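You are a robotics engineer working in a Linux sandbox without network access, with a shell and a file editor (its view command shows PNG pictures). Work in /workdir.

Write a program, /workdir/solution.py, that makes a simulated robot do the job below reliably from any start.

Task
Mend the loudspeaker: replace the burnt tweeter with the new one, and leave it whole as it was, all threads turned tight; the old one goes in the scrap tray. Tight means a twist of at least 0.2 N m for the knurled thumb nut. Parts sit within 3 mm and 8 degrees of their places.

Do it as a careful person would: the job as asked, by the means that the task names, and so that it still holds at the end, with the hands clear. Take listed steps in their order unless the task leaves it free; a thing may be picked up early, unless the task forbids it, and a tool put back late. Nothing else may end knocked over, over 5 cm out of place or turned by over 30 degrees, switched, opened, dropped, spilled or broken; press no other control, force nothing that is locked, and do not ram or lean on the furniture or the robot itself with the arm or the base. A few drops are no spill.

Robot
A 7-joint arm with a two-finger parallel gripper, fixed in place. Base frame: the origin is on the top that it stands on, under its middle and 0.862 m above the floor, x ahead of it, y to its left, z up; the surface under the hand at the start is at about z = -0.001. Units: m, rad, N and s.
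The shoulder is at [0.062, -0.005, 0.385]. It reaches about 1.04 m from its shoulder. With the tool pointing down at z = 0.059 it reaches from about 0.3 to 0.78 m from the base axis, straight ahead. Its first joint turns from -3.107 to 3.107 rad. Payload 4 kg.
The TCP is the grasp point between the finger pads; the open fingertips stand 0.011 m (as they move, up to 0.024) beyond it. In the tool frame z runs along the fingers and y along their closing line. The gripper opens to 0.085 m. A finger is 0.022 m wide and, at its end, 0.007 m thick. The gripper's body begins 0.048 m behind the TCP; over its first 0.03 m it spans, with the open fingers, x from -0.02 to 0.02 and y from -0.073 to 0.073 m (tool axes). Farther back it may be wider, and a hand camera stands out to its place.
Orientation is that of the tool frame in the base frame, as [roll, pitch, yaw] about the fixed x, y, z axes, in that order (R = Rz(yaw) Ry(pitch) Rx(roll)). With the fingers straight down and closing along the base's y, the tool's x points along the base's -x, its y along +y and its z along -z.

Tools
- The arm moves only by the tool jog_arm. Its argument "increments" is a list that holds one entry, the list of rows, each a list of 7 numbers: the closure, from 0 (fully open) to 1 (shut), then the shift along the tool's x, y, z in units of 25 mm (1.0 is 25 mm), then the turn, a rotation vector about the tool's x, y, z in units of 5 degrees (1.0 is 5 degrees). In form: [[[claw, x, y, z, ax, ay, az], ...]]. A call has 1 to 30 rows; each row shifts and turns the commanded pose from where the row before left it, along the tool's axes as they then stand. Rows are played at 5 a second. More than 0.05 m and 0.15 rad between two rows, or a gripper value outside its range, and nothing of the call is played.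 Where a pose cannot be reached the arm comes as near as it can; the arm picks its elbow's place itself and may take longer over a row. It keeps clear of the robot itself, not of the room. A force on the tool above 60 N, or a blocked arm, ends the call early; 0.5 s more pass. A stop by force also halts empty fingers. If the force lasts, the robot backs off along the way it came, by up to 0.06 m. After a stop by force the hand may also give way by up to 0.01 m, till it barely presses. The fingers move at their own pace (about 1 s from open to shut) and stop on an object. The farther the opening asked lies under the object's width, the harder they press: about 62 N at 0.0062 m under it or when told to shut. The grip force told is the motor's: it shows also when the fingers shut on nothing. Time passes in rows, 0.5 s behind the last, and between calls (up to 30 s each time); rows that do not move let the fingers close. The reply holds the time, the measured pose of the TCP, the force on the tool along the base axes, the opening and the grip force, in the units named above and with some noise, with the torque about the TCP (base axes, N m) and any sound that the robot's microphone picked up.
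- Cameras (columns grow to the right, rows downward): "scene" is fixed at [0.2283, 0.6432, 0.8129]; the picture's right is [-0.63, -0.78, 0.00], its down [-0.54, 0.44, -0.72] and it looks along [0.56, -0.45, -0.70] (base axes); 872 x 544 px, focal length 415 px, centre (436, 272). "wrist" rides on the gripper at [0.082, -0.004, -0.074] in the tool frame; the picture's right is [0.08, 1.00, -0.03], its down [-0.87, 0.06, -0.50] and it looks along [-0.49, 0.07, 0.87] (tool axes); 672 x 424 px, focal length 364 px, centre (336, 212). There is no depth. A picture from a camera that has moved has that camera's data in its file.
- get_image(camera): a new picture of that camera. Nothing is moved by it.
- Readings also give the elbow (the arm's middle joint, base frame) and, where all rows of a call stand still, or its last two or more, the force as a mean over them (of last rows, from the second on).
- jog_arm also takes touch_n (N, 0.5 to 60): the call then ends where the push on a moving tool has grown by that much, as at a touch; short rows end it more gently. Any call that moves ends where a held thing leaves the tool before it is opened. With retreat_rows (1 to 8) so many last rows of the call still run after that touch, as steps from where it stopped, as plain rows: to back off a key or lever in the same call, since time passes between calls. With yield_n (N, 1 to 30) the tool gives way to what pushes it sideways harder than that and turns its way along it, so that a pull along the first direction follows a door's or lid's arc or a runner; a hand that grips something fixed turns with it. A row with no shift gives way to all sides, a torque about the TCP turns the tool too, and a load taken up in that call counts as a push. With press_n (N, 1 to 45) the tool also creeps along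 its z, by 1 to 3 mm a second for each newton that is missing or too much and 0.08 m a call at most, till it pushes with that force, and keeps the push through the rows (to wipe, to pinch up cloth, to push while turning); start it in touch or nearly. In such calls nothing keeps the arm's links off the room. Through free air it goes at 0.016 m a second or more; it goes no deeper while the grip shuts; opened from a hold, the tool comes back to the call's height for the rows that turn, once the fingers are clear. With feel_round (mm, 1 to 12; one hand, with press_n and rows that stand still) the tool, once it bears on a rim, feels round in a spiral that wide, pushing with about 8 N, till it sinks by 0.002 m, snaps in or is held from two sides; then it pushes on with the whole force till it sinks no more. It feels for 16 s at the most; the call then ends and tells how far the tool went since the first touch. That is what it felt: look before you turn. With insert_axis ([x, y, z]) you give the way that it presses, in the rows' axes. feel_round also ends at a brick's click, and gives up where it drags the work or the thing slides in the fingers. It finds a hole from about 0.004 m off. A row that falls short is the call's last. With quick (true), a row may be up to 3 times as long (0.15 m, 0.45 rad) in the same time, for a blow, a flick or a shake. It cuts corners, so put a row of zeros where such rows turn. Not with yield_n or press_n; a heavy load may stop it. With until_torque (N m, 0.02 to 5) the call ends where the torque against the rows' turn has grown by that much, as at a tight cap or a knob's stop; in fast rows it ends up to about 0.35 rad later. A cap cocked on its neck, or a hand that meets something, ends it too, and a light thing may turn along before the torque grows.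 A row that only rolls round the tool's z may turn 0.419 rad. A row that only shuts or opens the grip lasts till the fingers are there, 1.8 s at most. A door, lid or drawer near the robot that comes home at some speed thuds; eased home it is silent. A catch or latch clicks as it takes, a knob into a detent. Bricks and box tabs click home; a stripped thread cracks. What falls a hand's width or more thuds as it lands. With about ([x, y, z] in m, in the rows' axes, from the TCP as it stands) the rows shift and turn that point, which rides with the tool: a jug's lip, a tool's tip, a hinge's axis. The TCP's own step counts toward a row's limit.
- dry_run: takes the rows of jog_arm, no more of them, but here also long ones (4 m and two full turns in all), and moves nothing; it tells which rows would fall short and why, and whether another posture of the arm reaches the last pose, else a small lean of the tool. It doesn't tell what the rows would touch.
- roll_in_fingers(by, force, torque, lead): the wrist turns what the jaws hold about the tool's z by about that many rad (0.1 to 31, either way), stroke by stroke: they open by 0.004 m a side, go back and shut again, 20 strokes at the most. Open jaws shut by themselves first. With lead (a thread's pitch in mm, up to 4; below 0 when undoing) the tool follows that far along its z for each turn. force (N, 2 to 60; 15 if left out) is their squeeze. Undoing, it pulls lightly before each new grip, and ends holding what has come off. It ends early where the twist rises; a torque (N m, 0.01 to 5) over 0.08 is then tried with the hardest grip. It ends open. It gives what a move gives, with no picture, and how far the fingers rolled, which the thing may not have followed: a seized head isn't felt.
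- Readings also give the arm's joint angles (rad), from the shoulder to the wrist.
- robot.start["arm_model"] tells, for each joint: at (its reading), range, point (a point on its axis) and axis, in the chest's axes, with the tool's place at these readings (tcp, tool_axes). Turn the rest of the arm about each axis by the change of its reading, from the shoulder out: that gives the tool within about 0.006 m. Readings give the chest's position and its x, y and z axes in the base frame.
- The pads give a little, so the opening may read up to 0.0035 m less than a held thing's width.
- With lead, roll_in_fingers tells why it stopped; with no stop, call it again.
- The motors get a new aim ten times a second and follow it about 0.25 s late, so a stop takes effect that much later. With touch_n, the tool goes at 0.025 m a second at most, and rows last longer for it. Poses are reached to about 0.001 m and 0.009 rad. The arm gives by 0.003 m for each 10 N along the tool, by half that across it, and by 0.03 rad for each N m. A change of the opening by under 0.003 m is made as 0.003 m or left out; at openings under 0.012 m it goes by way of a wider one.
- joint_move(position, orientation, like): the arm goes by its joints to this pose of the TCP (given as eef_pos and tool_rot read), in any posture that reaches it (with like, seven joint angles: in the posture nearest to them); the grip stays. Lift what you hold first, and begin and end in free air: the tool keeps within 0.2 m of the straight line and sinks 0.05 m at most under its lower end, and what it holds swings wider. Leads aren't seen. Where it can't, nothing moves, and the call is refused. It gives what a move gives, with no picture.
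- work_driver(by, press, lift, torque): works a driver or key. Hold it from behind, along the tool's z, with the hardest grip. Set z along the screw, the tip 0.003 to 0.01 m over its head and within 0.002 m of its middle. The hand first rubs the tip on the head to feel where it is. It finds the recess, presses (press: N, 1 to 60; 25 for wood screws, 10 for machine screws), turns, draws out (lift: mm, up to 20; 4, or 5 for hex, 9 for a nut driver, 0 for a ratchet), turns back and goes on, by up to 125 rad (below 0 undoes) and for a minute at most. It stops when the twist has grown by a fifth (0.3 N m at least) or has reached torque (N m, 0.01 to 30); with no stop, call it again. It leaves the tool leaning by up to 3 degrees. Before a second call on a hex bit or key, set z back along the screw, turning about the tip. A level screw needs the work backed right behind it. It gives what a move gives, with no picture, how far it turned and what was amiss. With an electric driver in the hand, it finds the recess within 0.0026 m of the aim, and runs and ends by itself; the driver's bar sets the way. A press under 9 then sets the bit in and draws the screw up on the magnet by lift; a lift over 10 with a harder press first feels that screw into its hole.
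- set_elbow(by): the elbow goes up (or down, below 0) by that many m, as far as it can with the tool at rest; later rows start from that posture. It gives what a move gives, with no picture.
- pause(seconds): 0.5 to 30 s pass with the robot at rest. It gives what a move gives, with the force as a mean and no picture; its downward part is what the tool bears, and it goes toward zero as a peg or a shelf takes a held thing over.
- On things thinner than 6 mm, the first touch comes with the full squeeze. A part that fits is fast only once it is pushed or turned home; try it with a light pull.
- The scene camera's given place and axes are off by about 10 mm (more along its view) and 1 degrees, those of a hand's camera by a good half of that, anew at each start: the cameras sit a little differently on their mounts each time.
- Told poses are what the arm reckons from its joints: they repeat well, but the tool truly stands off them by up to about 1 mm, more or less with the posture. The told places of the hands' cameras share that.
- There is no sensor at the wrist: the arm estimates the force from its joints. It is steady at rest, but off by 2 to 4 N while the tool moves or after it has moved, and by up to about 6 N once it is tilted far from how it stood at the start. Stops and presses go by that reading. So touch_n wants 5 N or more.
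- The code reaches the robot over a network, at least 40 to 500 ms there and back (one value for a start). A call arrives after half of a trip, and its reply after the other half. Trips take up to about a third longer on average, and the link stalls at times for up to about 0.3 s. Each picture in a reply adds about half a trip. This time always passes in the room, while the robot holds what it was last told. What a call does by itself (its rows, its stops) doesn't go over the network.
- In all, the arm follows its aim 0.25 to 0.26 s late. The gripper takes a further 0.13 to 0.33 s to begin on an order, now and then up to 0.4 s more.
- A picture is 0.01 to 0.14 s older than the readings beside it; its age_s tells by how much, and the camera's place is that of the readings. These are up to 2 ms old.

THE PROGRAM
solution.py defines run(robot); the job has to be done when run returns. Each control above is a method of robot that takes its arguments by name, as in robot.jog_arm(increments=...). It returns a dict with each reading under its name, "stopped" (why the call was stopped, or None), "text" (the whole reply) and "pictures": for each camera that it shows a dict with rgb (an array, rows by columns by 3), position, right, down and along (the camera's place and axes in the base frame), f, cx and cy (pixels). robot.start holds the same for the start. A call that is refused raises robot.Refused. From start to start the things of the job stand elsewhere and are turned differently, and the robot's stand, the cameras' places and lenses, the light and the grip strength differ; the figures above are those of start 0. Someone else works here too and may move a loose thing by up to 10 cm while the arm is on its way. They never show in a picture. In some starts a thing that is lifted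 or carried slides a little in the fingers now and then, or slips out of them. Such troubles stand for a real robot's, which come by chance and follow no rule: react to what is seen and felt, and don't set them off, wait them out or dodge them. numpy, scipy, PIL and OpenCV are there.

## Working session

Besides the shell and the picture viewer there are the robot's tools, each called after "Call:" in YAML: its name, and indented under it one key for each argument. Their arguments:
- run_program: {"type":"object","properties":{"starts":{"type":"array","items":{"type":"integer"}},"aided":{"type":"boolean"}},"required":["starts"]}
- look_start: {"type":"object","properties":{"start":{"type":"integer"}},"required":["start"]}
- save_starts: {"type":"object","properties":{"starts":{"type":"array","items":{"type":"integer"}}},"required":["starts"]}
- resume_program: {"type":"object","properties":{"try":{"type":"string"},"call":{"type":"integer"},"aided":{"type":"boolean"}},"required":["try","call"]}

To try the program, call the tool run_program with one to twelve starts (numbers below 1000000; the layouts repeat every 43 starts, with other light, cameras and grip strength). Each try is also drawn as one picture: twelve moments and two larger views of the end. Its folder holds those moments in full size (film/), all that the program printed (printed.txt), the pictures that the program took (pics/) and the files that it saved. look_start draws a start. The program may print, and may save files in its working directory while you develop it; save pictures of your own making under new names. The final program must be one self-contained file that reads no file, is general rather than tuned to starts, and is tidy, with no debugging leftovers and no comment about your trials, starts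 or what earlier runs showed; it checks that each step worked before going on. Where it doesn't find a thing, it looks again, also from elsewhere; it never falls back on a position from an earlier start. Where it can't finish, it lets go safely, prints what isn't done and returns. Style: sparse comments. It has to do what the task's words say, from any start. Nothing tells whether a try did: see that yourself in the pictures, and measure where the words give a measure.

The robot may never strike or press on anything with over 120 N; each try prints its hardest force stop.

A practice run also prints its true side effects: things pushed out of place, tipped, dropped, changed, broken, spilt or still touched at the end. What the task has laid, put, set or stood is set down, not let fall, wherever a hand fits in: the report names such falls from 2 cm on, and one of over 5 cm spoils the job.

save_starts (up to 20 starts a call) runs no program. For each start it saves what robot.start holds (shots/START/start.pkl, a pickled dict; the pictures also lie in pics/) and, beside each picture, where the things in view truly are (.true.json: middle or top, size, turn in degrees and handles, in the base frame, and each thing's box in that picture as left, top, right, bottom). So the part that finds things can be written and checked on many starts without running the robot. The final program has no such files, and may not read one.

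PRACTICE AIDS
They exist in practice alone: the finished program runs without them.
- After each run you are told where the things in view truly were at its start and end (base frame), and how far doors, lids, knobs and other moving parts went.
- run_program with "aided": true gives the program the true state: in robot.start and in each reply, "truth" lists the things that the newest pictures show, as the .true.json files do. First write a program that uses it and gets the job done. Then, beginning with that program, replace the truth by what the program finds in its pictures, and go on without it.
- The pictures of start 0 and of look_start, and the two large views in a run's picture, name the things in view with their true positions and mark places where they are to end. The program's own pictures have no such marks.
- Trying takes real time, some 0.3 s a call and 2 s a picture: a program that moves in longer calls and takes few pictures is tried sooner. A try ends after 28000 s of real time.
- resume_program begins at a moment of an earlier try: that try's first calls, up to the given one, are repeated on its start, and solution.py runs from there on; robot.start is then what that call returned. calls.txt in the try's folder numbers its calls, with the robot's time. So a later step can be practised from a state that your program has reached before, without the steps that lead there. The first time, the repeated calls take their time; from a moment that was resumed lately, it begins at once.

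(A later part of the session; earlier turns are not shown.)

```bash
cd /workdir && ls && wc -l src/*.py && cat src/a_core.py src/b_hand.py src/c_fit.py
```

```text
base.py
dbg.py
exp1.py
exp2.py
exp3.py
exp4.py
exp5.py
kin.py
lab.py
last.py
lg.py
meas.py
mont.py
pics
runs
shots
sm.py
solution.py
src
src_v1
start0
summ.py
t1.py
t2.py
t3.py
t4.py
t5.py
t6.py
t7.py
v.png
v1.png
v2.png
view
  109 src/a_core.py
  137 src/b_hand.py
  124 src/c_fit.py
   88 src/d_shapes.py
   31 src/e_calib.py
  312 src/f_bench.py
  367 src/g_job.py
 1168 total
import cv2
import numpy as np
from scipy import ndimage
from scipy.optimize import least_squares
from scipy.spatial.transform import Rotation

UP = np.array([0.0, 0.0, 1.0])
DOWN = np.diag([-1.0, 1.0, -1.0])


def rot(vector):
    return cv2.Rodrigues(np.asarray(vector, float))[0]


def rotvec(matrix):
    return Rotation.from_matrix(matrix).as_rotvec()


def rot_z(angle):
    return rot([0.0, 0.0, angle])


def wrap(angle, period=2 * np.pi):
    return (angle + period / 2) % period - period / 2


def norm(vector):
    return float(np.linalg.norm(vector))


def unit(vectors):
    return vectors / np.maximum(np.linalg.norm(vectors, axis=-1, keepdims=True), 1e-12)


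def swing(a, b):
    """The shortest rotation vector that takes direction a to direction b."""
    axis = np.cross(a, b)
    return unit(axis) * np.arctan2(norm(axis), np.dot(a, b))


class Pose:
    def __init__(self, p=(0, 0, 0), R=None):
        self.p = np.array(p, float)
        self.R = np.eye(3) if R is None else np.array(R, float)

    def __call__(self, points):
        return np.asarray(points, float) @ self.R.T + self.p

    def __mul__(self, other):
        return Pose(self(other.p), self.R @ other.R)

    def inv(self):
        return Pose(-self.R.T @ self.p, self.R.T)

    def moved(self, shift):
        return Pose(self.p + shift, self.R)

    def at_height(self, z):
        return Pose([self.p[0], self.p[1], z], self.R)

    @property
    def yaw(self):
        return float(np.arctan2(self.R[1, 0] - self.R[0, 1], self.R[0, 0] + self.R[1, 1]))

    @property
    def tilt(self):
        return float(np.arccos(np.clip(self.R[2, 2], -1, 1)))


def six(values):
    return Pose(values[:3], rot(values[3:6]))


class View:
    """A picture with its camera; mount corrects the told camera pose."""

    def __init__(self, picture, mount=None):
        self.rgb = np.asarray(picture["rgb"], np.float32)
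        self.f = picture["f"]
        self.centre = np.array([picture["cx"], picture["cy"]]) - 0.5
        axes = np.array([picture["right"], picture["down"], picture["along"]]).T
        self.told = Pose(picture["position"], Rotation.from_matrix(axes).as_matrix())
        self.camera = self.told * (mount or Pose())
        self.tone = 22 * np.sqrt(cv2.GaussianBlur(self.rgb, (0, 0), 0.8) + 4)
        self.grey = cv2.GaussianBlur(self.tone.mean(2), (0, 0), self.f / 250)
        slope = np.stack(np.gradient(self.grey)[::-1], -1)
        self.slope = slope / np.sqrt(np.sum(slope**2, -1, keepdims=True) + 2)
        self.free = np.ones(self.rgb.shape[:2], np.uint8)

    def project(self, points, camera=None):
        local = (camera or self.camera).inv()(points)
        return self.centre + self.f * local[..., :2] / np.maximum(local[..., 2:], 1e-3)

    def on_plane(self, pixels, z):
        flat = (np.asarray(pixels, float) - self.centre) / self.f
        rays = np.concatenate([flat, np.ones_like(flat[..., :1])], -1) @ self.camera.R.T
        return self.camera.p + rays * (z - self.camera.p[2]) / rays[..., 2:]

    def sample(self, image, pixels):
        grid = np.clip(pixels, -1e4, 1e4).astype(np.float32)
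        return cv2.remap(image, grid, None, cv2.INTER_LINEAR, borderMode=cv2.BORDER_REPLICATE)

    def sees(self, pixels):
        grid = np.clip(pixels, -1e4, 1e4).astype(np.float32)
        return cv2.remap(self.free, grid, None, cv2.INTER_NEAREST) > 0

    def hide(self, points, mask=None):
        hull = cv2.convexHull(np.clip(self.project(points), -5e3, 5e3).astype(np.int32))
        cv2.fillConvexPoly(self.free if mask is None else mask, hull, 0)


class Trouble(Exception):
    """A step did not work as planned, and may be tried again."""


class Lost(Exception):
    """A thing was looked for everywhere, in vain."""


def fingertip(width):
    """How far the fingertips stand beyond the TCP at this opening."""
    return float(np.sqrt(0.057**2 - (width / 2 - 0.0063) ** 2) - 0.033)


def block(xs, ys, zs, count=2):
    return np.stack(np.meshgrid(*(np.linspace(*span, count) for span in (xs, ys, zs))), -1).reshape(-1, 3)


def fingers(width, count=2):
    """The fingers at this opening as convex pieces, in the tool frame."""
    gap, tip = width / 2, fingertip(width)
    root = block((-0.012, 0.012), (gap, gap + 0.02), (tip - 0.04, tip - 0.04), count)
    end = block((-0.011, 0.011), (gap, gap + 0.007), (tip, tip), count)
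    link = block((-0.02, 0.02), (gap, min(gap + 0.035, 0.073)), (tip - 0.075, tip - 0.048), count)
    knuckle = block((-0.02, 0.02), (0.01, 0.073), (-0.08, -0.05), count)
    pieces = [np.r_[end, (root + end) / 2, root], np.r_[root, link, knuckle]]
    return [piece * [1, side, 1] for piece in pieces for side in (1, -1)]


def hand_points(width):
    camera = block((0.04, 0.11), (-0.045, 0.045), (-0.11, -0.06), 4)
    body = block((-0.06, 0.05), (-0.05, 0.05), (-0.2, -0.085), 4)
    return np.unique(np.concatenate([*fingers(width, 3), camera, body]), axis=0)


class Hand:
    """Moves the arm. A twist of 0 puts the wrist mid-range, its camera facing the base."""

    def __init__(self, robot):
        self.robot = robot
        start = robot.start
        joints = np.array(start["arm_model"]["point"]) + start["chest position"]
        self.shoulder = np.array([joints[0, 0], joints[0, 1], joints[1, 2]])
        self.length = norm(joints[5] - start["chest position"] - start["arm_model"]["tcp"])
        self.span = (0.26, norm(joints[3] - joints[1]) + norm(joints[5] - joints[3]) - 0.013)
        self.claw = 0.0
        self.note(start)
        self.aim = self.tool

    def note(self, reply):
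        self.tool = Pose(reply["eef_pos"], Rotation.from_euler("xyz", reply["tool_rot"]).as_matrix())
        self.width = reply["gripper_width"]
        self.force = np.array(reply.get("mean force", reply["ft_force"]))
        self.torque = np.array(reply["wrist_torque"])
        self.joints = reply["joint angles"]
        self.stopped = reply["stopped"]
        self.short = any(key.startswith("out of reach") for key in reply)

    def bearing(self, p):
        return float(np.arctan2(p[1] - self.shoulder[1], p[0] - self.shoulder[0]))

    def facing(self, p, twist, lean=0.0):
        """Fingers down over p, their tips leaning away from the base."""
        turn = rot_z(self.bearing(p))
        return turn @ rot([0, -lean, 0]) @ rot_z(np.pi + twist) @ DOWN

    def split(self, pose):
        tilt = swing(-UP, pose.R[:, 2])
        yaw = Pose(R=rot(-tilt) @ pose.R @ DOWN).yaw
        return tilt, wrap(yaw - self.bearing(pose.p) - np.pi)

    def twist(self, pose=None):
        return self.split(pose or self.aim)[1]

    def slack(self, pose):
        """How far the wrist is inside the arm's reach."""
        distance = norm(pose([0, 0, -self.length]) - self.shoulder)
        return min(distance - self.span[0], self.span[1] - distance)

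    def between(self, a, b, step, turn):
        (tilt_a, twist_a), (tilt_b, twist_b) = self.split(a), self.split(b)
        if a is self.aim:
            twist_a = self.joints[6] + wrap(twist_a - self.joints[6])
        yaw = self.bearing(a.p) + np.pi + twist_a
        spin = wrap(self.bearing(b.p) - self.bearing(a.p)) + twist_b - twist_a
        count = int(np.ceil(max(norm(b.p - a.p) / step, np.hypot(spin, norm(tilt_b - tilt_a)) / turn, 1)))
        return [
            Pose(a.p + (b.p - a.p) * t, rot(tilt_a + (tilt_b - tilt_a) * t) @ rot_z(yaw + spin * t) @ DOWN)
            for t in np.arange(1, count + 1) / count
        ]

    def play(self, poses, **options):
        """Runs through the poses; False if the arm was stopped or fell short."""
        for first in range(0, len(poses), 30):
            rows, aim = [], self.aim
            for pose in poses[first : first + 30]:
                step = aim.inv() * pose
                # The controller keeps four decimals of each step.
                step = np.r_[step.p, rotvec(step.R)].round(4)
                rows.append([self.claw, *(step[:3] / 0.025).tolist(), *(np.degrees(step[3:]) / 5).tolist()])
                aim = aim * six(step)
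            self.note(self.robot.jog_arm(increments=[rows], **options))
            if self.stopped or self.short:
                self.aim = self.tool
                return False
            self.aim = aim
        return True

    def go(self, *targets, step=0.04, turn=0.135, **options):
        poses, last = [], self.aim
        for target in targets:
            poses += self.between(last, target, step, turn)
            last = target
        return self.play(poses, **options)

    def roll(self, angle, turn=0.41, sink=0.0, **options):
        """Turns about the fingers' axis, clockwise for an angle over 0."""
        count = int(np.ceil(max(abs(angle) / turn, 1)))
        angles = angle * np.arange(0 if sink else 1, count + 1) / count
        return self.play([self.aim * Pose(sink * UP, rot_z(part)) for part in angles], **options)

    def jaws(self, opening):
        self.claw = float(np.clip(1 - opening / 0.085, 0, 1))
        self.play([self.aim])

    def rest(self):
        self.play([self.aim] * 2)
        return self.force

    def feel_round(self):
        """Feels for a hole under the held thing; if there is none, the hand rises again."""
        if self.play([self.aim] * 3, press_n=8, feel_round=3):
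            # The press has shifted the controller's aim, which shows only in free air.
            self.go(self.aim.moved(0.035 * UP), step=0.01)
            self.rest()
            self.aim = self.tool


# An outline has a row per point: its place, its outward normal, the kind of edge,
# and the range of cosines between that normal and the way to the camera in which it shows.
ANY, DARK, LIGHT, WARM = range(4)
FAR, BOTH, NEAR = (-1, 0), (-1, 1), (0, 1)


def circle(centre, radius, kind=DARK, side=BOTH, count=40):
    angle = np.arange(count) * 2 * np.pi / count
    out = np.c_[np.cos(angle), np.sin(angle), np.zeros(count)]
    return np.c_[centre + radius * out, out, np.tile([kind, *side], (count, 1))]


def drum(x, y, radius, low, high, count=40):
    return np.r_[circle([x, y, low], radius, DARK, NEAR, count), circle([x, y, high], radius, DARK, FAR, count)]


def rectangle(x0, x1, y0, y1, z, side=BOTH, count=20):
    corners = np.array([[x0, y0, z], [x1, y0, z], [x1, y1, z], [x0, y1, z]])
    rows = []
    for a, b in zip(corners, np.roll(corners, -1, 0)):
        places = a + (b - a) * np.linspace(0.05, 0.95, count)[:, None]
        rows.append(np.c_[places, np.tile([*np.cross(unit(b - a), UP), ANY, *side], (count, 1))])
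    return np.concatenate(rows)


def placed(pose, scale, outline):
    """An outline in the base frame, with its tangents appended."""
    out = outline[:, 3:6]
    return np.c_[pose(outline[:, :3] * scale), out @ pose.R.T, outline[:, 6:], np.cross(out, UP) @ pose.R.T]


def lattice(centre, radius, step):
    span = np.arange(-np.ceil(radius / step), np.ceil(radius / step) + 1) * step
    x, y = np.meshgrid(span, span)
    return centre + np.stack([x, y, np.zeros_like(x)], -1)


def shows(edges, cosine):
    return (edges[:, 7] <= cosine) & (cosine <= edges[:, 8])


def match(view, edges, shifts):
    """How well the picture's gradients line up with the edges at each shift, from 0 to 1."""
    camera = view.camera
    points, out, tangent = ((edges[:, i : i + 3] @ camera.R).astype(np.float32) for i in (0, 3, 9))
    origins = camera.inv()(shifts.reshape(-1, 1, 3)).astype(np.float32)
    scores = []
    for first in range(0, len(origins), 2000):
        local = origins[first : first + 2000] + points
        flat = local[..., :2] / np.maximum(local[..., 2:], 1e-3)
        along = unit(tangent[:, :2] - flat * tangent[:, 2:])
        pixels = flat * np.float32(view.f) + view.centre.astype(np.float32)
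        slope = view.sample(view.slope, pixels)
        across = slope[..., 0] * along[..., 1] - slope[..., 1] * along[..., 0]
        merit = across**2 * (edges[:, 6] != np.where(across > 0, LIGHT, DARK))
        shown = shows(edges, -np.einsum("nmk,mk->nm", unit(local), out))
        seen = shown & view.sees(pixels)
        scores.append((merit * seen).sum(1) / np.maximum(seen.sum(1), 0.6 * shown.sum(1) + 1))
    return np.concatenate(scores).reshape(shifts.shape[:-1])


def peaks(view, edges, centre, radius, step, count):
    """The best-matching places around the centre, as pairs of score and place."""
    places = lattice(centre, radius, step)
    scores = match(view, edges, places)
    scores[scores < ndimage.maximum_filter(scores, 7)] = 0
    order = np.argsort(-scores, None)[:count]
    return list(zip(scores.ravel()[order], places.reshape(-1, 3)[order]))


def find_edges(view, camera, edges, reach):
    """The picture's edges across the model's: their indices, pixels and normals, and how many were sought."""
    points, out, kind, tangent = edges[:, :3], edges[:, 3:6], edges[:, 6:7], edges[:, 9:]
    pixels = view.project(points, camera)
    normal = unit(view.project(points + 1e-4 * tangent, camera) - pixels) @ [[0, -1], [1, 0]]
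    normal *= np.sign(np.sum(normal * (view.project(points + 1e-4 * out, camera) - pixels), 1))[:, None]
    along = np.arange(-reach - 1, reach + 1.01, 0.5)
    grid = pixels[:, None] + along[None, :, None] * normal[:, None]
    profile = view.sample(view.tone, grid)
    change, along = profile[:, 2:] - profile[:, :-2], along[1:-1]
    strength = np.select(
        [kind == DARK, kind == LIGHT, kind == WARM],
        [change.mean(2), -change.mean(2), change[..., 2] - change[..., 0]],
        np.linalg.norm(change, axis=2) / np.sqrt(3),
    )
    best = 1 + np.argmax((strength * np.exp(-0.5 * (along / reach) ** 2))[:, 1:-1], 1)
    before, peak, after = (strength[np.arange(len(best)), best + shift] for shift in (-1, 0, 1))
    offset = along[best] + 0.5 * np.clip(0.5 * (before - after) / np.minimum(before - 2 * peak + after, -1e-6), -1, 1)
    sought = shows(edges, np.sum(unit(camera.p - points) * out, 1)) & view.sees(grid).all(1)
    found = sought & (peak > 2.5)
    return np.flatnonzero(found), (pixels + offset[:, None] * normal)[found], normal[found], int(sought.sum())


def fit(views, model, spread, reaches, cameras=None, start=None):
    """Fits model(x) to the pictures' edges; gives x and the share of the edges that agree."""
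    spread = np.array(spread, float)
    x = np.zeros(len(spread)) if start is None else start
    cameras = cameras or (lambda x: [view.camera for view in views])

    def search(x, reach):
        return [find_edges(view, camera, model(x), reach) for view, camera in zip(views, cameras(x))]

    def misses(x, found):
        points = model(x)[:, :3]
        parts = [
            np.sum((view.project(points[index], camera) - pixels) * normal, 1)
            for view, camera, (index, pixels, normal, _) in zip(views, cameras(x), found)
        ]
        return np.concatenate(parts)

    for reach in reaches:
        found = search(x, reach)
        miss = misses(x, found)
        slopes = np.array([(misses(x + nudge, found) - miss) / 1e-3 for nudge in np.diag(spread * 1e-3)])
        step = np.zeros(len(x))
        for width in np.geomspace(reach, max(0.5, reach / 6), 6):
            weighted = slopes / (1 + ((miss + step @ slopes) / width) ** 2)
            step = -np.linalg.solve(weighted @ slopes.T + np.eye(len(x)), weighted @ miss + x / spread)
        x = x + step * spread
    found = search(x, 4)
    within = 0.6 + 0.0005 * views[0].f / norm(views[0].camera.p - model(x)[:, :3].mean(0))
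    return x, np.sum(np.abs(misses(x, found)) < within) / max(sum(entry[3] for entry in found), 20)
```

```bash
cd /workdir && cat src/d_shapes.py src/e_calib.py
```

```text
# Proportions in mm. The cabinet's origin is the tweeter's seat on the baffle, with x toward the woofer.
STUD = 49
WOOFER = 116
HOLES = ((0, 19.6, 20), (STUD, 3.1, 6), (-STUD, 3.1, 6))
BAFFLE = np.r_[drum(WOOFER, 0, 60.8, 0, 2, 80), rectangle(-52, 188, -75, 75, 0, FAR)]
SPEAKER = np.r_[BAFFLE, drum(0, STUD, 12.6, 15, 25), drum(0, -STUD, 12.6, 15, 25), circle([0, 0, 20.4], 18.7, WARM)]
SKETCH = np.r_[
    circle([WOOFER, 0, 1], 60.8, count=24),
    rectangle(-52, 188, -75, 75, 0, count=8),
    circle([0, STUD, 20], 13, count=8),
    circle([0, -STUD, 20], 13, count=8),
    circle([0, 0, 16], 19, count=10),
]


def spot_cabinets(view, centre, radius, sizes, count):
    """Likely cabinets around the centre, the best first, as score, pose and size."""
    step = 2.5 * norm(view.camera.p - centre) / view.f
    step = max(step, radius / 120)
    woofers = []
    for size in sizes:
        ring = placed(Pose(), size, circle([0, 0, 0], 60.8, count=24))
        woofers += [(*peak, size) for peak in peaks(view, ring, centre, radius, step, count)]
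    found = []
    for _, place, size in sorted(woofers, key=lambda woofer: -woofer[0])[:count]:
        options = []
        for yaw in np.arange(0, 2 * np.pi, 0.035):
            pose = Pose(place, rot_z(yaw)) * Pose([-WOOFER * size, 0, 0])
            options.append((match(view, placed(pose, size, SKETCH), lattice(0, step / 2, step / 2)).max(), pose, size))
        found.append(max(options, key=lambda option: option[0]))
    return sorted(found, key=lambda option: -option[0])


def shifted(pose, x):
    """The pose moved by x[:3] and turned about the vertical by x[3]."""
    return Pose(pose.p + x[:3], rot_z(x[3]) @ pose.R)


class Part:
    """A thing with its measures in mm: half its plan, its corner radius, its bottom and its top."""

    def __init__(self, name, outline, half, corner, bottom, top, grip=(0, 0, 0), middle=0):
        self.name, self.outline, self.middle = name, outline, np.array([middle, 0, 0])
        self.half, self.corner, self.bottom, self.top = np.array(half), corner, bottom, top
        self.round = corner == half[0]
        # Width between the pads, the fingertips' usual height, and the lowest they may go.
        self.width, self.tips, self.ledge = grip
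        self.pose = None

    def hull(self, scale, pose=None):
        rim = circle(0, self.corner, count=16)[:, :3]
        inner = self.half - self.corner
        corners = block((-inner[0], inner[0]), (-inner[1], inner[1]), (self.bottom, self.top))
        return (pose or self.pose)((self.middle + corners[:, None] + rim).reshape(-1, 3) * scale)

    def beside(self, points, scale):
        """The level distance of points from the thing's sides, below 0 inside."""
        over = np.abs(self.pose.inv()(points) - self.middle * scale)[..., :2] - (self.half - self.corner) * scale[0]
        outside = np.linalg.norm(np.maximum(over, 0), axis=-1)
        return outside + np.minimum(over.max(-1), 0) - self.corner * scale[0]

    def distance(self, points, scale):
        return np.maximum(self.beside(points, scale), points[..., 2] - self.pose.p[2] - self.top * scale[2])


def thumb_nut():
    face = np.r_[circle([0, 0, 13.8], 12.6, ANY, NEAR, 24), circle([0, 0, 14], 2.6, count=10)]
    return Part("thumb nut", np.r_[drum(0, 0, 12.6, 3.8, 13.6), face], (13, 13), 13, 0, 14, (26, 3.5, 1.5))


def tweeter(name, rim, dome):
    outline = np.r_[circle([0, 0, 1.5], 25.9, ANY, NEAR), circle([0, 0, 21.3], 18.9, rim), dome]
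    return Part(name, outline, (26, 26), 26, -14, 22, (37.5, 7, 5))


def burnt_tweeter():
    return tweeter("burnt tweeter", WARM, circle([0, 0, 15.6], 12.5, ANY, count=12))


def new_tweeter():
    return tweeter("new tweeter", ANY, circle([0, 0, 17.3], 11.5, LIGHT))


def clamp_bracket():
    holes = [circle([x, 0, 8], radius, ANY, BOTH, count) for x, radius, count in HOLES]
    return Part("bracket", np.r_[(rectangle(-64, 64, -28, 28, 8, count=12), *holes)], (64, 28), 0, 0, 8, (56, 1, 0.5))


def calibrate(views, pose, size):
    """Finds the cabinet's pose and scale, and the error of the camera's mount, from views all round it."""
    scale = np.array([size, size, 0.001])
    corners = block((-40, 120), (-60, 60), (0, 0))[::2]
    seen = []
    for view in views:
        _, place = peaks(view, placed(Pose(R=pose.R), scale, SKETCH), pose.p, 0.045, 0.0015, 1)[0]
        rough = Pose(place, pose.R)
        x, _ = fit([view], lambda x: placed(shifted(rough, x), scale, SPEAKER), [0.01, 0.01, 0.02, 0.1], (12, 8, 5, 3))
        seen.append(view.project(shifted(rough, x)(corners * scale)))

    def sized(x):
        return scale * (1 + x[[4, 4, 5]])

    def cameras(x):
        return [(view.told * six(x[6:12])).moved(error) for view, error in zip(views, x[12:].reshape(-1, 3))]

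    def misses(x):
        points = shifted(pose, x)(corners * sized(x))
        pixels = [view.project(points, camera) for view, camera in zip(views, cameras(x))]
        return np.r_[np.ravel(np.subtract(pixels, seen)), x / spread]

    def model(x):
        return placed(shifted(pose, x), sized(x), SPEAKER)

    spread = np.r_[0.02, 0.02, 0.02, 0.2, 0.1, 0.06, [0.005] * 3, [0.007] * 3, [0.0003] * 3 * len(views)]
    x = least_squares(misses, np.zeros(len(spread)), loss="soft_l1", f_scale=2, x_scale=spread).x
    x, agreement = fit(views, model, spread, (10, 6, 4, 3, 2), cameras, x)
    return shifted(pose, x), sized(x), six(x[6:12]), agreement * (np.abs(x[12:]).max() < 0.003)
```

```bash
cd /workdir && cat src/f_bench.py
```

```text
class Bench:
    """Keeps track of where the things are, with the wrist camera."""

    def __init__(self, robot):
        self.robot = robot
        self.hand = Hand(robot)
        self.lens = self.hand.tool.inv() * View(robot.start["pictures"]["wrist"]).told
        self.mount = Pose()
        self.scale = np.full(3, 0.001)
        self.clear = 0.39
        self.board = 0.0
        self.board_colour = None
        self.held = None
        self.grip = None
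        self.cabinet = Part("cabinet", BAFFLE, (120, 75), 0, -110, 0, middle=68)
        self.studs = [Part("stud", None, (3, 3), 3, 0, 24) for _ in range(2)]
        self.nuts = [thumb_nut(), thumb_nut()]
        self.bracket = clamp_bracket()
        self.old, self.new = burnt_tweeter(), new_tweeter()
        self.tray = Part("scrap tray", None, (55, 55), 0, 0, 25)
        self.things = [self.cabinet, *self.studs, *self.nuts, self.bracket, self.old, self.new, self.tray]

    def on_cabinet(self, x, y, z):
        return self.cabinet.pose * Pose(self.scale * [x, y, z])

    def bracket_seat(self):
        return self.on_cabinet(0, 0, 4) * Pose(R=rot_z(np.pi / 2))

    def others(self, *parts):
        return [thing for thing in self.things if thing.pose and thing not in (*parts, self.held)]

    def travel(self, target):
        """Goes to the target, passing over everything on the board."""
        hand = self.hand
        way = [target, target]
        if norm((target.p - hand.aim.p)[:2]) > 0.015 or norm(rotvec(target.R.T @ hand.aim.R)) > 0.1:
            ends = np.array([hand.aim.p, target.p])
            over = self.cabinet.pose and self.cabinet.beside(ends, self.scale).max() < 0
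            height = self.clear - (0.02 if over else 0)
            way = [pose.at_height(height) for pose in (hand.aim, target) if pose.p[2] < height] + way
        if not hand.go(*way):
            raise Trouble(f"a move was cut short ({hand.stopped or 'out of reach'})")
        if norm(hand.tool.p - target.p) > 0.003:
            log('RESYNC', hand.tool.p - target.p)
            hand.aim = hand.tool
            hand.go(target)

    def snap(self):
        view = View(self.robot.get_image(camera="wrist")["pictures"]["wrist"], self.mount)
        for piece in fingers(self.hand.width):
            view.hide(self.hand.tool(piece))
        if self.held:
            self.check_grip(view)
            view.hide(self.held.hull(self.scale * 1.08, self.hand.tool * self.grip.inv()))
        return view

    def holding(self, part):
        return abs(self.hand.width - part.width * self.scale[0]) < 0.004

    def check_grip(self, view):
        """Notes how the held part sits, should it have slid in the fingers."""
        part, tool = self.held, self.hand.tool
        if not self.holding(part):
            raise Trouble(f"the {part.name} slipped out")
        expected = tool * self.grip.inv()
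        turns = [expected.R @ rot([0, pitch, 0]) for pitch in np.arange(-0.36, 0.37, 0.12)]
        places = expected(lattice(0, 0.01, 0.001)[..., [0, 2, 1]])
        spread = [0.001, 0.001, 0.001, 0.005, 0.02, 0.01]
        _, before = self.best_fit([view], part, [expected.R], expected.p, np.multiply(spread, 0.3))
        pose, after = self.best_fit([view], part, turns, places, np.multiply(spread, 3))
        slide = expected.inv() * pose
        log('inhand', part.name, slide.p * 1000, np.degrees(rotvec(slide.R)), '%.2f %.2f' % (before, after), err(self, part, expected))
        if after > max(before + 0.1, 0.6):
            log('SLID')
            self.grip = pose.inv() * tool

    def look(self, target, distance, twist=0.0, lean=None):
        """A picture of the target from about that distance and that posture of the hand."""
        hand = self.hand
        lean = 0.3 * max(np.cos(twist), 0) if lean is None else lean
        options = []
        for tilt in np.arange(-0.6, 0.71, 0.05):
            facing = hand.facing(target, twist, tilt)
            for extra in (0, 0.03, 0.06, 0.1, 0.15):
                sight = (self.lens * self.mount)(unit(np.array([0, -0.19, 1])) * (distance + extra))
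                pose = Pose(target - facing @ sight, facing)
                strain = max(0.015 - hand.slack(pose), 0) + max(min(self.clear, 0.2) - 0.02 - pose.p[2], 0)
                options.append((abs(tilt - lean) + 6 * extra + 500 * strain, pose))
        if not self.held:
            hand.claw = 0.0
        self.travel(min(options, key=lambda option: option[0])[1])
        return self.snap()

    def cabinet_guesses(self):
        sizes = np.linspace(0.88e-3, 1.14e-3, 4)
        for _ in range(2):
            scene = View(self.robot.get_image(camera="scene")["pictures"]["scene"])
            for score, pose, _ in spot_cabinets(scene, np.array([0.2, 0, 0.115]), 0.8, sizes, 24)[:2]:
                if score > 0.55 and 0.25 < norm(pose.p) < 0.9:
                    yield pose([0.068, 0, 0])
        for bearing in (0, 0.5, 1, 1.5, -0.5, -1, -1.5):
            yield rot_z(bearing) @ [0.6, 0, 0.115]

    def find_cabinet(self):
        hand = self.hand
        side = 1.5 if hand.joints[6] > 0 else -1.5
        hand.go(hand.aim.at_height(max(hand.aim.p[2], self.clear)))
        for guess in self.cabinet_guesses():
            self.clear = 0.39
            first = self.look(guess, 0.34, side)
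            score, pose, size = spot_cabinets(first, guess, 0.25, np.linspace(0.8e-3, 1.22e-3, 8), 4)[0]
            log('cabinet', score, pose.p, size)
            if score < 0.65:
                continue
            self.clear = 0.2
            middle = pose([0.035, 0, 0.01])
            turn = rot_z(hand.bearing(middle))
            stations = [
                (0.07, 0, 0.2, side, 0),
                (-0.07, 0, 0.2, side, 0),
                (0, 0.08, 0.21, 0, 0.45),
                (0, -0.08, 0.21, 0, 0.3),
                (0, 0, 0.21, 0, -0.25),
                (0, 0, 0.19, -side, 0),
            ]
            views = [self.look(middle + turn @ [x, y, 0], *rest) for x, y, *rest in stations] + [first]
            pose, scale, mount, agreement = calibrate(views, pose, size)
            log('calib', pose.p, np.degrees(pose.yaw), scale * 1000, mount.p, rotvec(mount.R), agreement)
            if agreement > 0.75:
                break
        else:
            raise Lost("the loudspeaker was not found")
        self.cabinet.pose, self.scale, self.mount = pose, scale, mount
        self.clear = pose.p[2] + 0.085
        self.board = pose.p[2] - 110 * scale[2]
        self.old.pose, self.bracket.pose = pose, self.bracket_seat()
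        for stud, nut, y in zip(self.studs, self.nuts, (STUD, -STUD)):
            stud.pose, nut.pose = self.on_cabinet(0, y, 0), self.on_cabinet(0, y, 12)

    def best_fit(self, views, part, turns, places, spread):
        """The turn and place that suit the pictures best, refined, and the share of the outline that agrees."""
        places, options = np.reshape(places, (-1, 3)), []
        for turn in turns:
            edges = placed(Pose(R=turn), self.scale, part.outline)
            scores = sum(match(view, edges, places) for view in views)
            options.append((scores.max(), Pose(places[scores.argmax()], turn)))
        rough = max(options, key=lambda option: option[0])[1]
        x, agreement = fit(views, lambda x: placed(rough * six(x), self.scale, part.outline), spread, (6, 4, 3, 2))
        return rough * six(x), agreement

    def track(self, view, part, guess):
        """The part's pose near the guess, or None if the picture doesn't show it there."""
        spread = [0.003, 0.003, 1e-5, 1e-6, 1e-6, 1e-6 if part.round else 0.03]
        turns = [rot_z(yaw) @ guess.R for yaw in ([0] if part.round else np.arange(-0.06, 0.07, 0.03))]
        pose, agreement = self.best_fit([self.screened(view, guess)], part, turns, lattice(guess.p, 0.008, 0.001), spread)
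        log('track', part.name, 'moved', (pose.p - guess.p) * 1000, np.degrees(wrap(pose.yaw - guess.yaw)).round(2), 'q %.2f' % agreement, err(self, part, pose))
        return pose if agreement > 0.65 else None

    def screened(self, view, pose):
        """The view without what the baffle hides of a thing at that pose."""
        if pose.p[2] < self.cabinet.pose.p[2] - 0.03:
            view.hide(self.cabinet.pose(block((-54, 190), (-77, 77), (0, 0)) * self.scale))
        return view

    def move_cabinet(self, pose):
        change = pose * self.cabinet.pose.inv()
        riders = [thing for thing in self.others() if thing.pose.p[2] > pose.p[2] - 0.02]
        for thing in riders:
            thing.pose = change * thing.pose

    def follow_cabinet(self, view):
        """Updates the cabinet's pose; True if it had to be looked for anew."""
        pose = self.track(view, self.cabinet, self.cabinet.pose)
        if pose:
            self.move_cabinet(pose)
            return False
        for twist in (0, 1.2, -1.2):
            middle = self.on_cabinet(68, 0, 0).p
            _, rough, _ = spot_cabinets(self.look(middle, 0.3, twist), middle, 0.22, self.scale[:1], 4)[0]
            pose = self.track(self.look(rough.p, 0.2, twist), self.cabinet, rough)
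            if pose:
                self.move_cabinet(pose)
                return True
        raise Lost("the loudspeaker was lost from sight")

    def colour(self, view, pose, radii, height):
        """The median colour on rings round a pose, given in mm."""
        points = np.concatenate([circle([0, 0, height], radius)[:, :3] for radius in radii])
        return np.median(view.sample(view.rgb, view.project(pose(points * self.scale))[None])[0], 0) + 1

    def looks_right(self, view, part, pose):
        """Tells the tweeters apart: the new one has a bright dome, the burnt one a scorched rim."""
        dome, flange = self.colour(view, pose, (3, 6, 8), 18), self.colour(view, pose, (21, 23), 4)
        horn = self.colour(view, pose, (14, 16), 18)
        if part is self.new:
            log('dome', dome, flange, horn)
            return dome.sum() > 1.4 * max(flange.sum(), horn.sum())
        return part is not self.old or dome.sum() < 1.8 * horn.sum()

    def examine(self, part, rough):
        """The pose of a part that lies about there, maybe tilted, from three sides; None if it is not there."""
        spine = np.clip(self.cabinet.pose.inv()(rough.p)[0], 0.02, 0.11)
        away = unit((rough.p - self.cabinet.pose([spine, 1e-4, 0])) * [1, 1, 0])
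        stations = np.array([[0.02, 0.055], [0.02, -0.055], [0.055, 0]]) @ [away, np.cross(UP, away)]
        views = [self.screened(self.look(rough.p + station, 0.21), rough) for station in stations]
        places = [lattice(rough.p + UP * height, 0.018, 0.0015) for height in np.arange(-0.009, 0.03, 0.003)]
        pose, agreement = self.best_fit(views, part, [rough.R], places, [0.003, 0.003, 0.005, 1e-6, 1e-6, 0.05])
        log('examine', part.name, (pose.p - rough.p) * 1000, 'q %.2f' % agreement, err(self, part, pose))
        if 0.35 < agreement < 0.88:
            axes = circle(0, 1, count=10)[:, :3]
            turns = [rot(axis * tilt) @ pose.R for tilt in (0.1, 0.25, 0.4, 0.6) for axis in axes]
            places = [lattice(pose.p + UP * height, 0.006, 0.0015) for height in np.arange(-0.006, 0.007, 0.003)]
            tilted, better = self.best_fit(views, part, turns, places, [0.003, 0.003, 0.005, 0.2, 0.2, 0.05])
            log('tilted', part.name, np.degrees(tilted.tilt), 'q %.2f' % better, err(self, part, tilted))
            if better > agreement + 0.08:
                pose, agreement = tilted, better
        return pose if agreement > 0.68 and self.looks_right(views[-1], part, pose) else None

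    def sightings(self, view, part, lookout):
        """Where the picture may show the part, on the board or on the baffle, the likeliest first."""
        levels = np.array([self.board, self.cabinet.pose.p[2]]) - part.bottom * self.scale[2]
        found = []
        for level, side in zip(levels, (1, -1)):
            for yaw in [0] if part.round else np.arange(0, np.pi, 0.07):
                edges = placed(Pose(R=rot_z(yaw)), self.scale, part.outline[::2])
                for score, place in peaks(view, edges, np.r_[lookout[:2], level], 0.17, 0.0025, 4):
                    if score > 0.45 and side * self.cabinet.beside(place, self.scale) > 0:
                        found.append((score, Pose(place, rot_z(yaw))))
        found.sort(key=lambda option: -option[0])
        log('sightings', part.name, *[x for a, b in found[:3] for x in (round(float(a), 2), b.p)])
        return [pose for _, pose in found if self.looks_right(view, part, pose)]

    def search(self, part, lookouts):
        twins = [thing.pose.p for thing in self.others(part) if thing.name == part.name]
        for twist in (0, 1.4, -1.4):
            known = list(twins)
            for lookout in lookouts:
                tries = 0
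                for rough in self.sightings(self.look(lookout, 0.3, twist), part, lookout):
                    if tries < 2 and all(norm((rough.p - place)[:2]) > 0.018 for place in known):
                        pose = self.examine(part, rough)
                        if pose and all(norm(pose.p - place) > 0.01 for place in twins):
                            part.pose = pose
                            return
                        known.append(rough.p)
                        tries += 1
        raise Lost(f"the {part.name} was not found")

    def ends(self):
        """Places on the board: past the tweeter, past the woofer, and on either side."""
        return [self.on_cabinet(x, y, -110).p for x, y in ((-150, 0), (290, 0), (68, -150), (68, 150))]

    def find_new(self):
        first, second, *sides = self.ends()
        self.search(self.new, [first, *sides, second])
        self.scale[2] = (self.cabinet.pose.p[2] - self.new.pose.p[2]) / (110 + self.new.bottom)
        self.board = self.on_cabinet(0, 0, -110).p[2]
        self.board_colour = self.colour(self.snap(), self.new.pose, (36, 42, 48), self.new.bottom)
        log('board', self.board, self.scale * 1000, self.board_colour)

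    def spot_tray(self, view, centre):
        """Takes the tray to be the reddest square patch of its size; True if there is one."""
        places = lattice(np.r_[centre[:2], self.board + 0.018], 0.25, 0.002)
        pixels = view.project(places)
        seen = view.sees(pixels)
        colour = (view.sample(cv2.GaussianBlur(view.rgb, (0, 0), 1.2), pixels) + 3) / self.board_colour
        redness = np.log(colour[..., 0] / colour[..., 1]) * seen
        options = []
        for level in np.arange(0.4, 1.5, 0.1):
            contours, _ = cv2.findContours((redness > level).astype(np.uint8), cv2.RETR_EXTERNAL, cv2.CHAIN_APPROX_SIMPLE)
            for contour in contours:
                middle, sides, angle = cv2.minAreaRect(contour)
                if 0.065 < 0.002 * min(sides) and 0.002 * max(sides) < 0.16 and max(sides) < 1.4 * min(sides):
                    options.append((cv2.contourArea(contour) / np.prod(sides), middle, sides, angle))
        if not options or max(options)[0] < 0.85:
            log('no tray', options[:3])
            return False
        fill, middle, sides, angle = max(options)
        self.tray.pose = Pose([*places[0, 0, :2] + 0.002 * np.array(middle), self.board], rot_z(np.radians(angle)))
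        self.tray.half = 0.001 * np.array(sides) / self.scale[0]
        log('tray', fill, len(options), self.tray.pose.p, self.tray.half, err(self, self.tray, self.tray.pose))
        return True

    def find_tray(self):
        first, second, *sides = self.ends()
        lookouts = [second, *sides, first]
        if self.tray.pose:
            lookouts.insert(0, self.tray.pose.p)
        for twist in (0, 1.4, -1.4):
            for lookout in lookouts:
                # With a part in the hand, only the top of the picture is free.
                aside = self.hand.facing(lookout, twist)[:, 0] * (-0.06 if self.held else 0)
                if self.spot_tray(self.look(lookout + aside, 0.32, twist), lookout):
                    return
        raise Lost("the scrap tray was not found")

    def bare_board(self):
        """A grid of places on the board round the cabinet, and which of them show bare board."""
        places = lattice(self.on_cabinet(68, 0, -110).p, 0.36, 0.003)
        bare = np.zeros(places.shape[:2], bool)
        for lookout in self.ends()[:2]:
            view = self.look(lookout, 0.32)
            view.hide(self.cabinet.hull(self.scale))
            pixels = view.project(places)
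            ratio = np.log((view.sample(cv2.GaussianBlur(view.rgb, (0, 0), 1.5), pixels) + 1) / self.board_colour)
            plain = np.linalg.norm(view.sample(view.slope, pixels), axis=-1) < 0.9
            bare |= view.sees(pixels) & plain & (np.ptp(ratio, axis=-1) < 0.3) & (np.abs(ratio.mean(-1)) < 0.7)
        for thing in self.others():
            bare &= thing.beside(places, self.scale) > 0.008
        return places, bare
```

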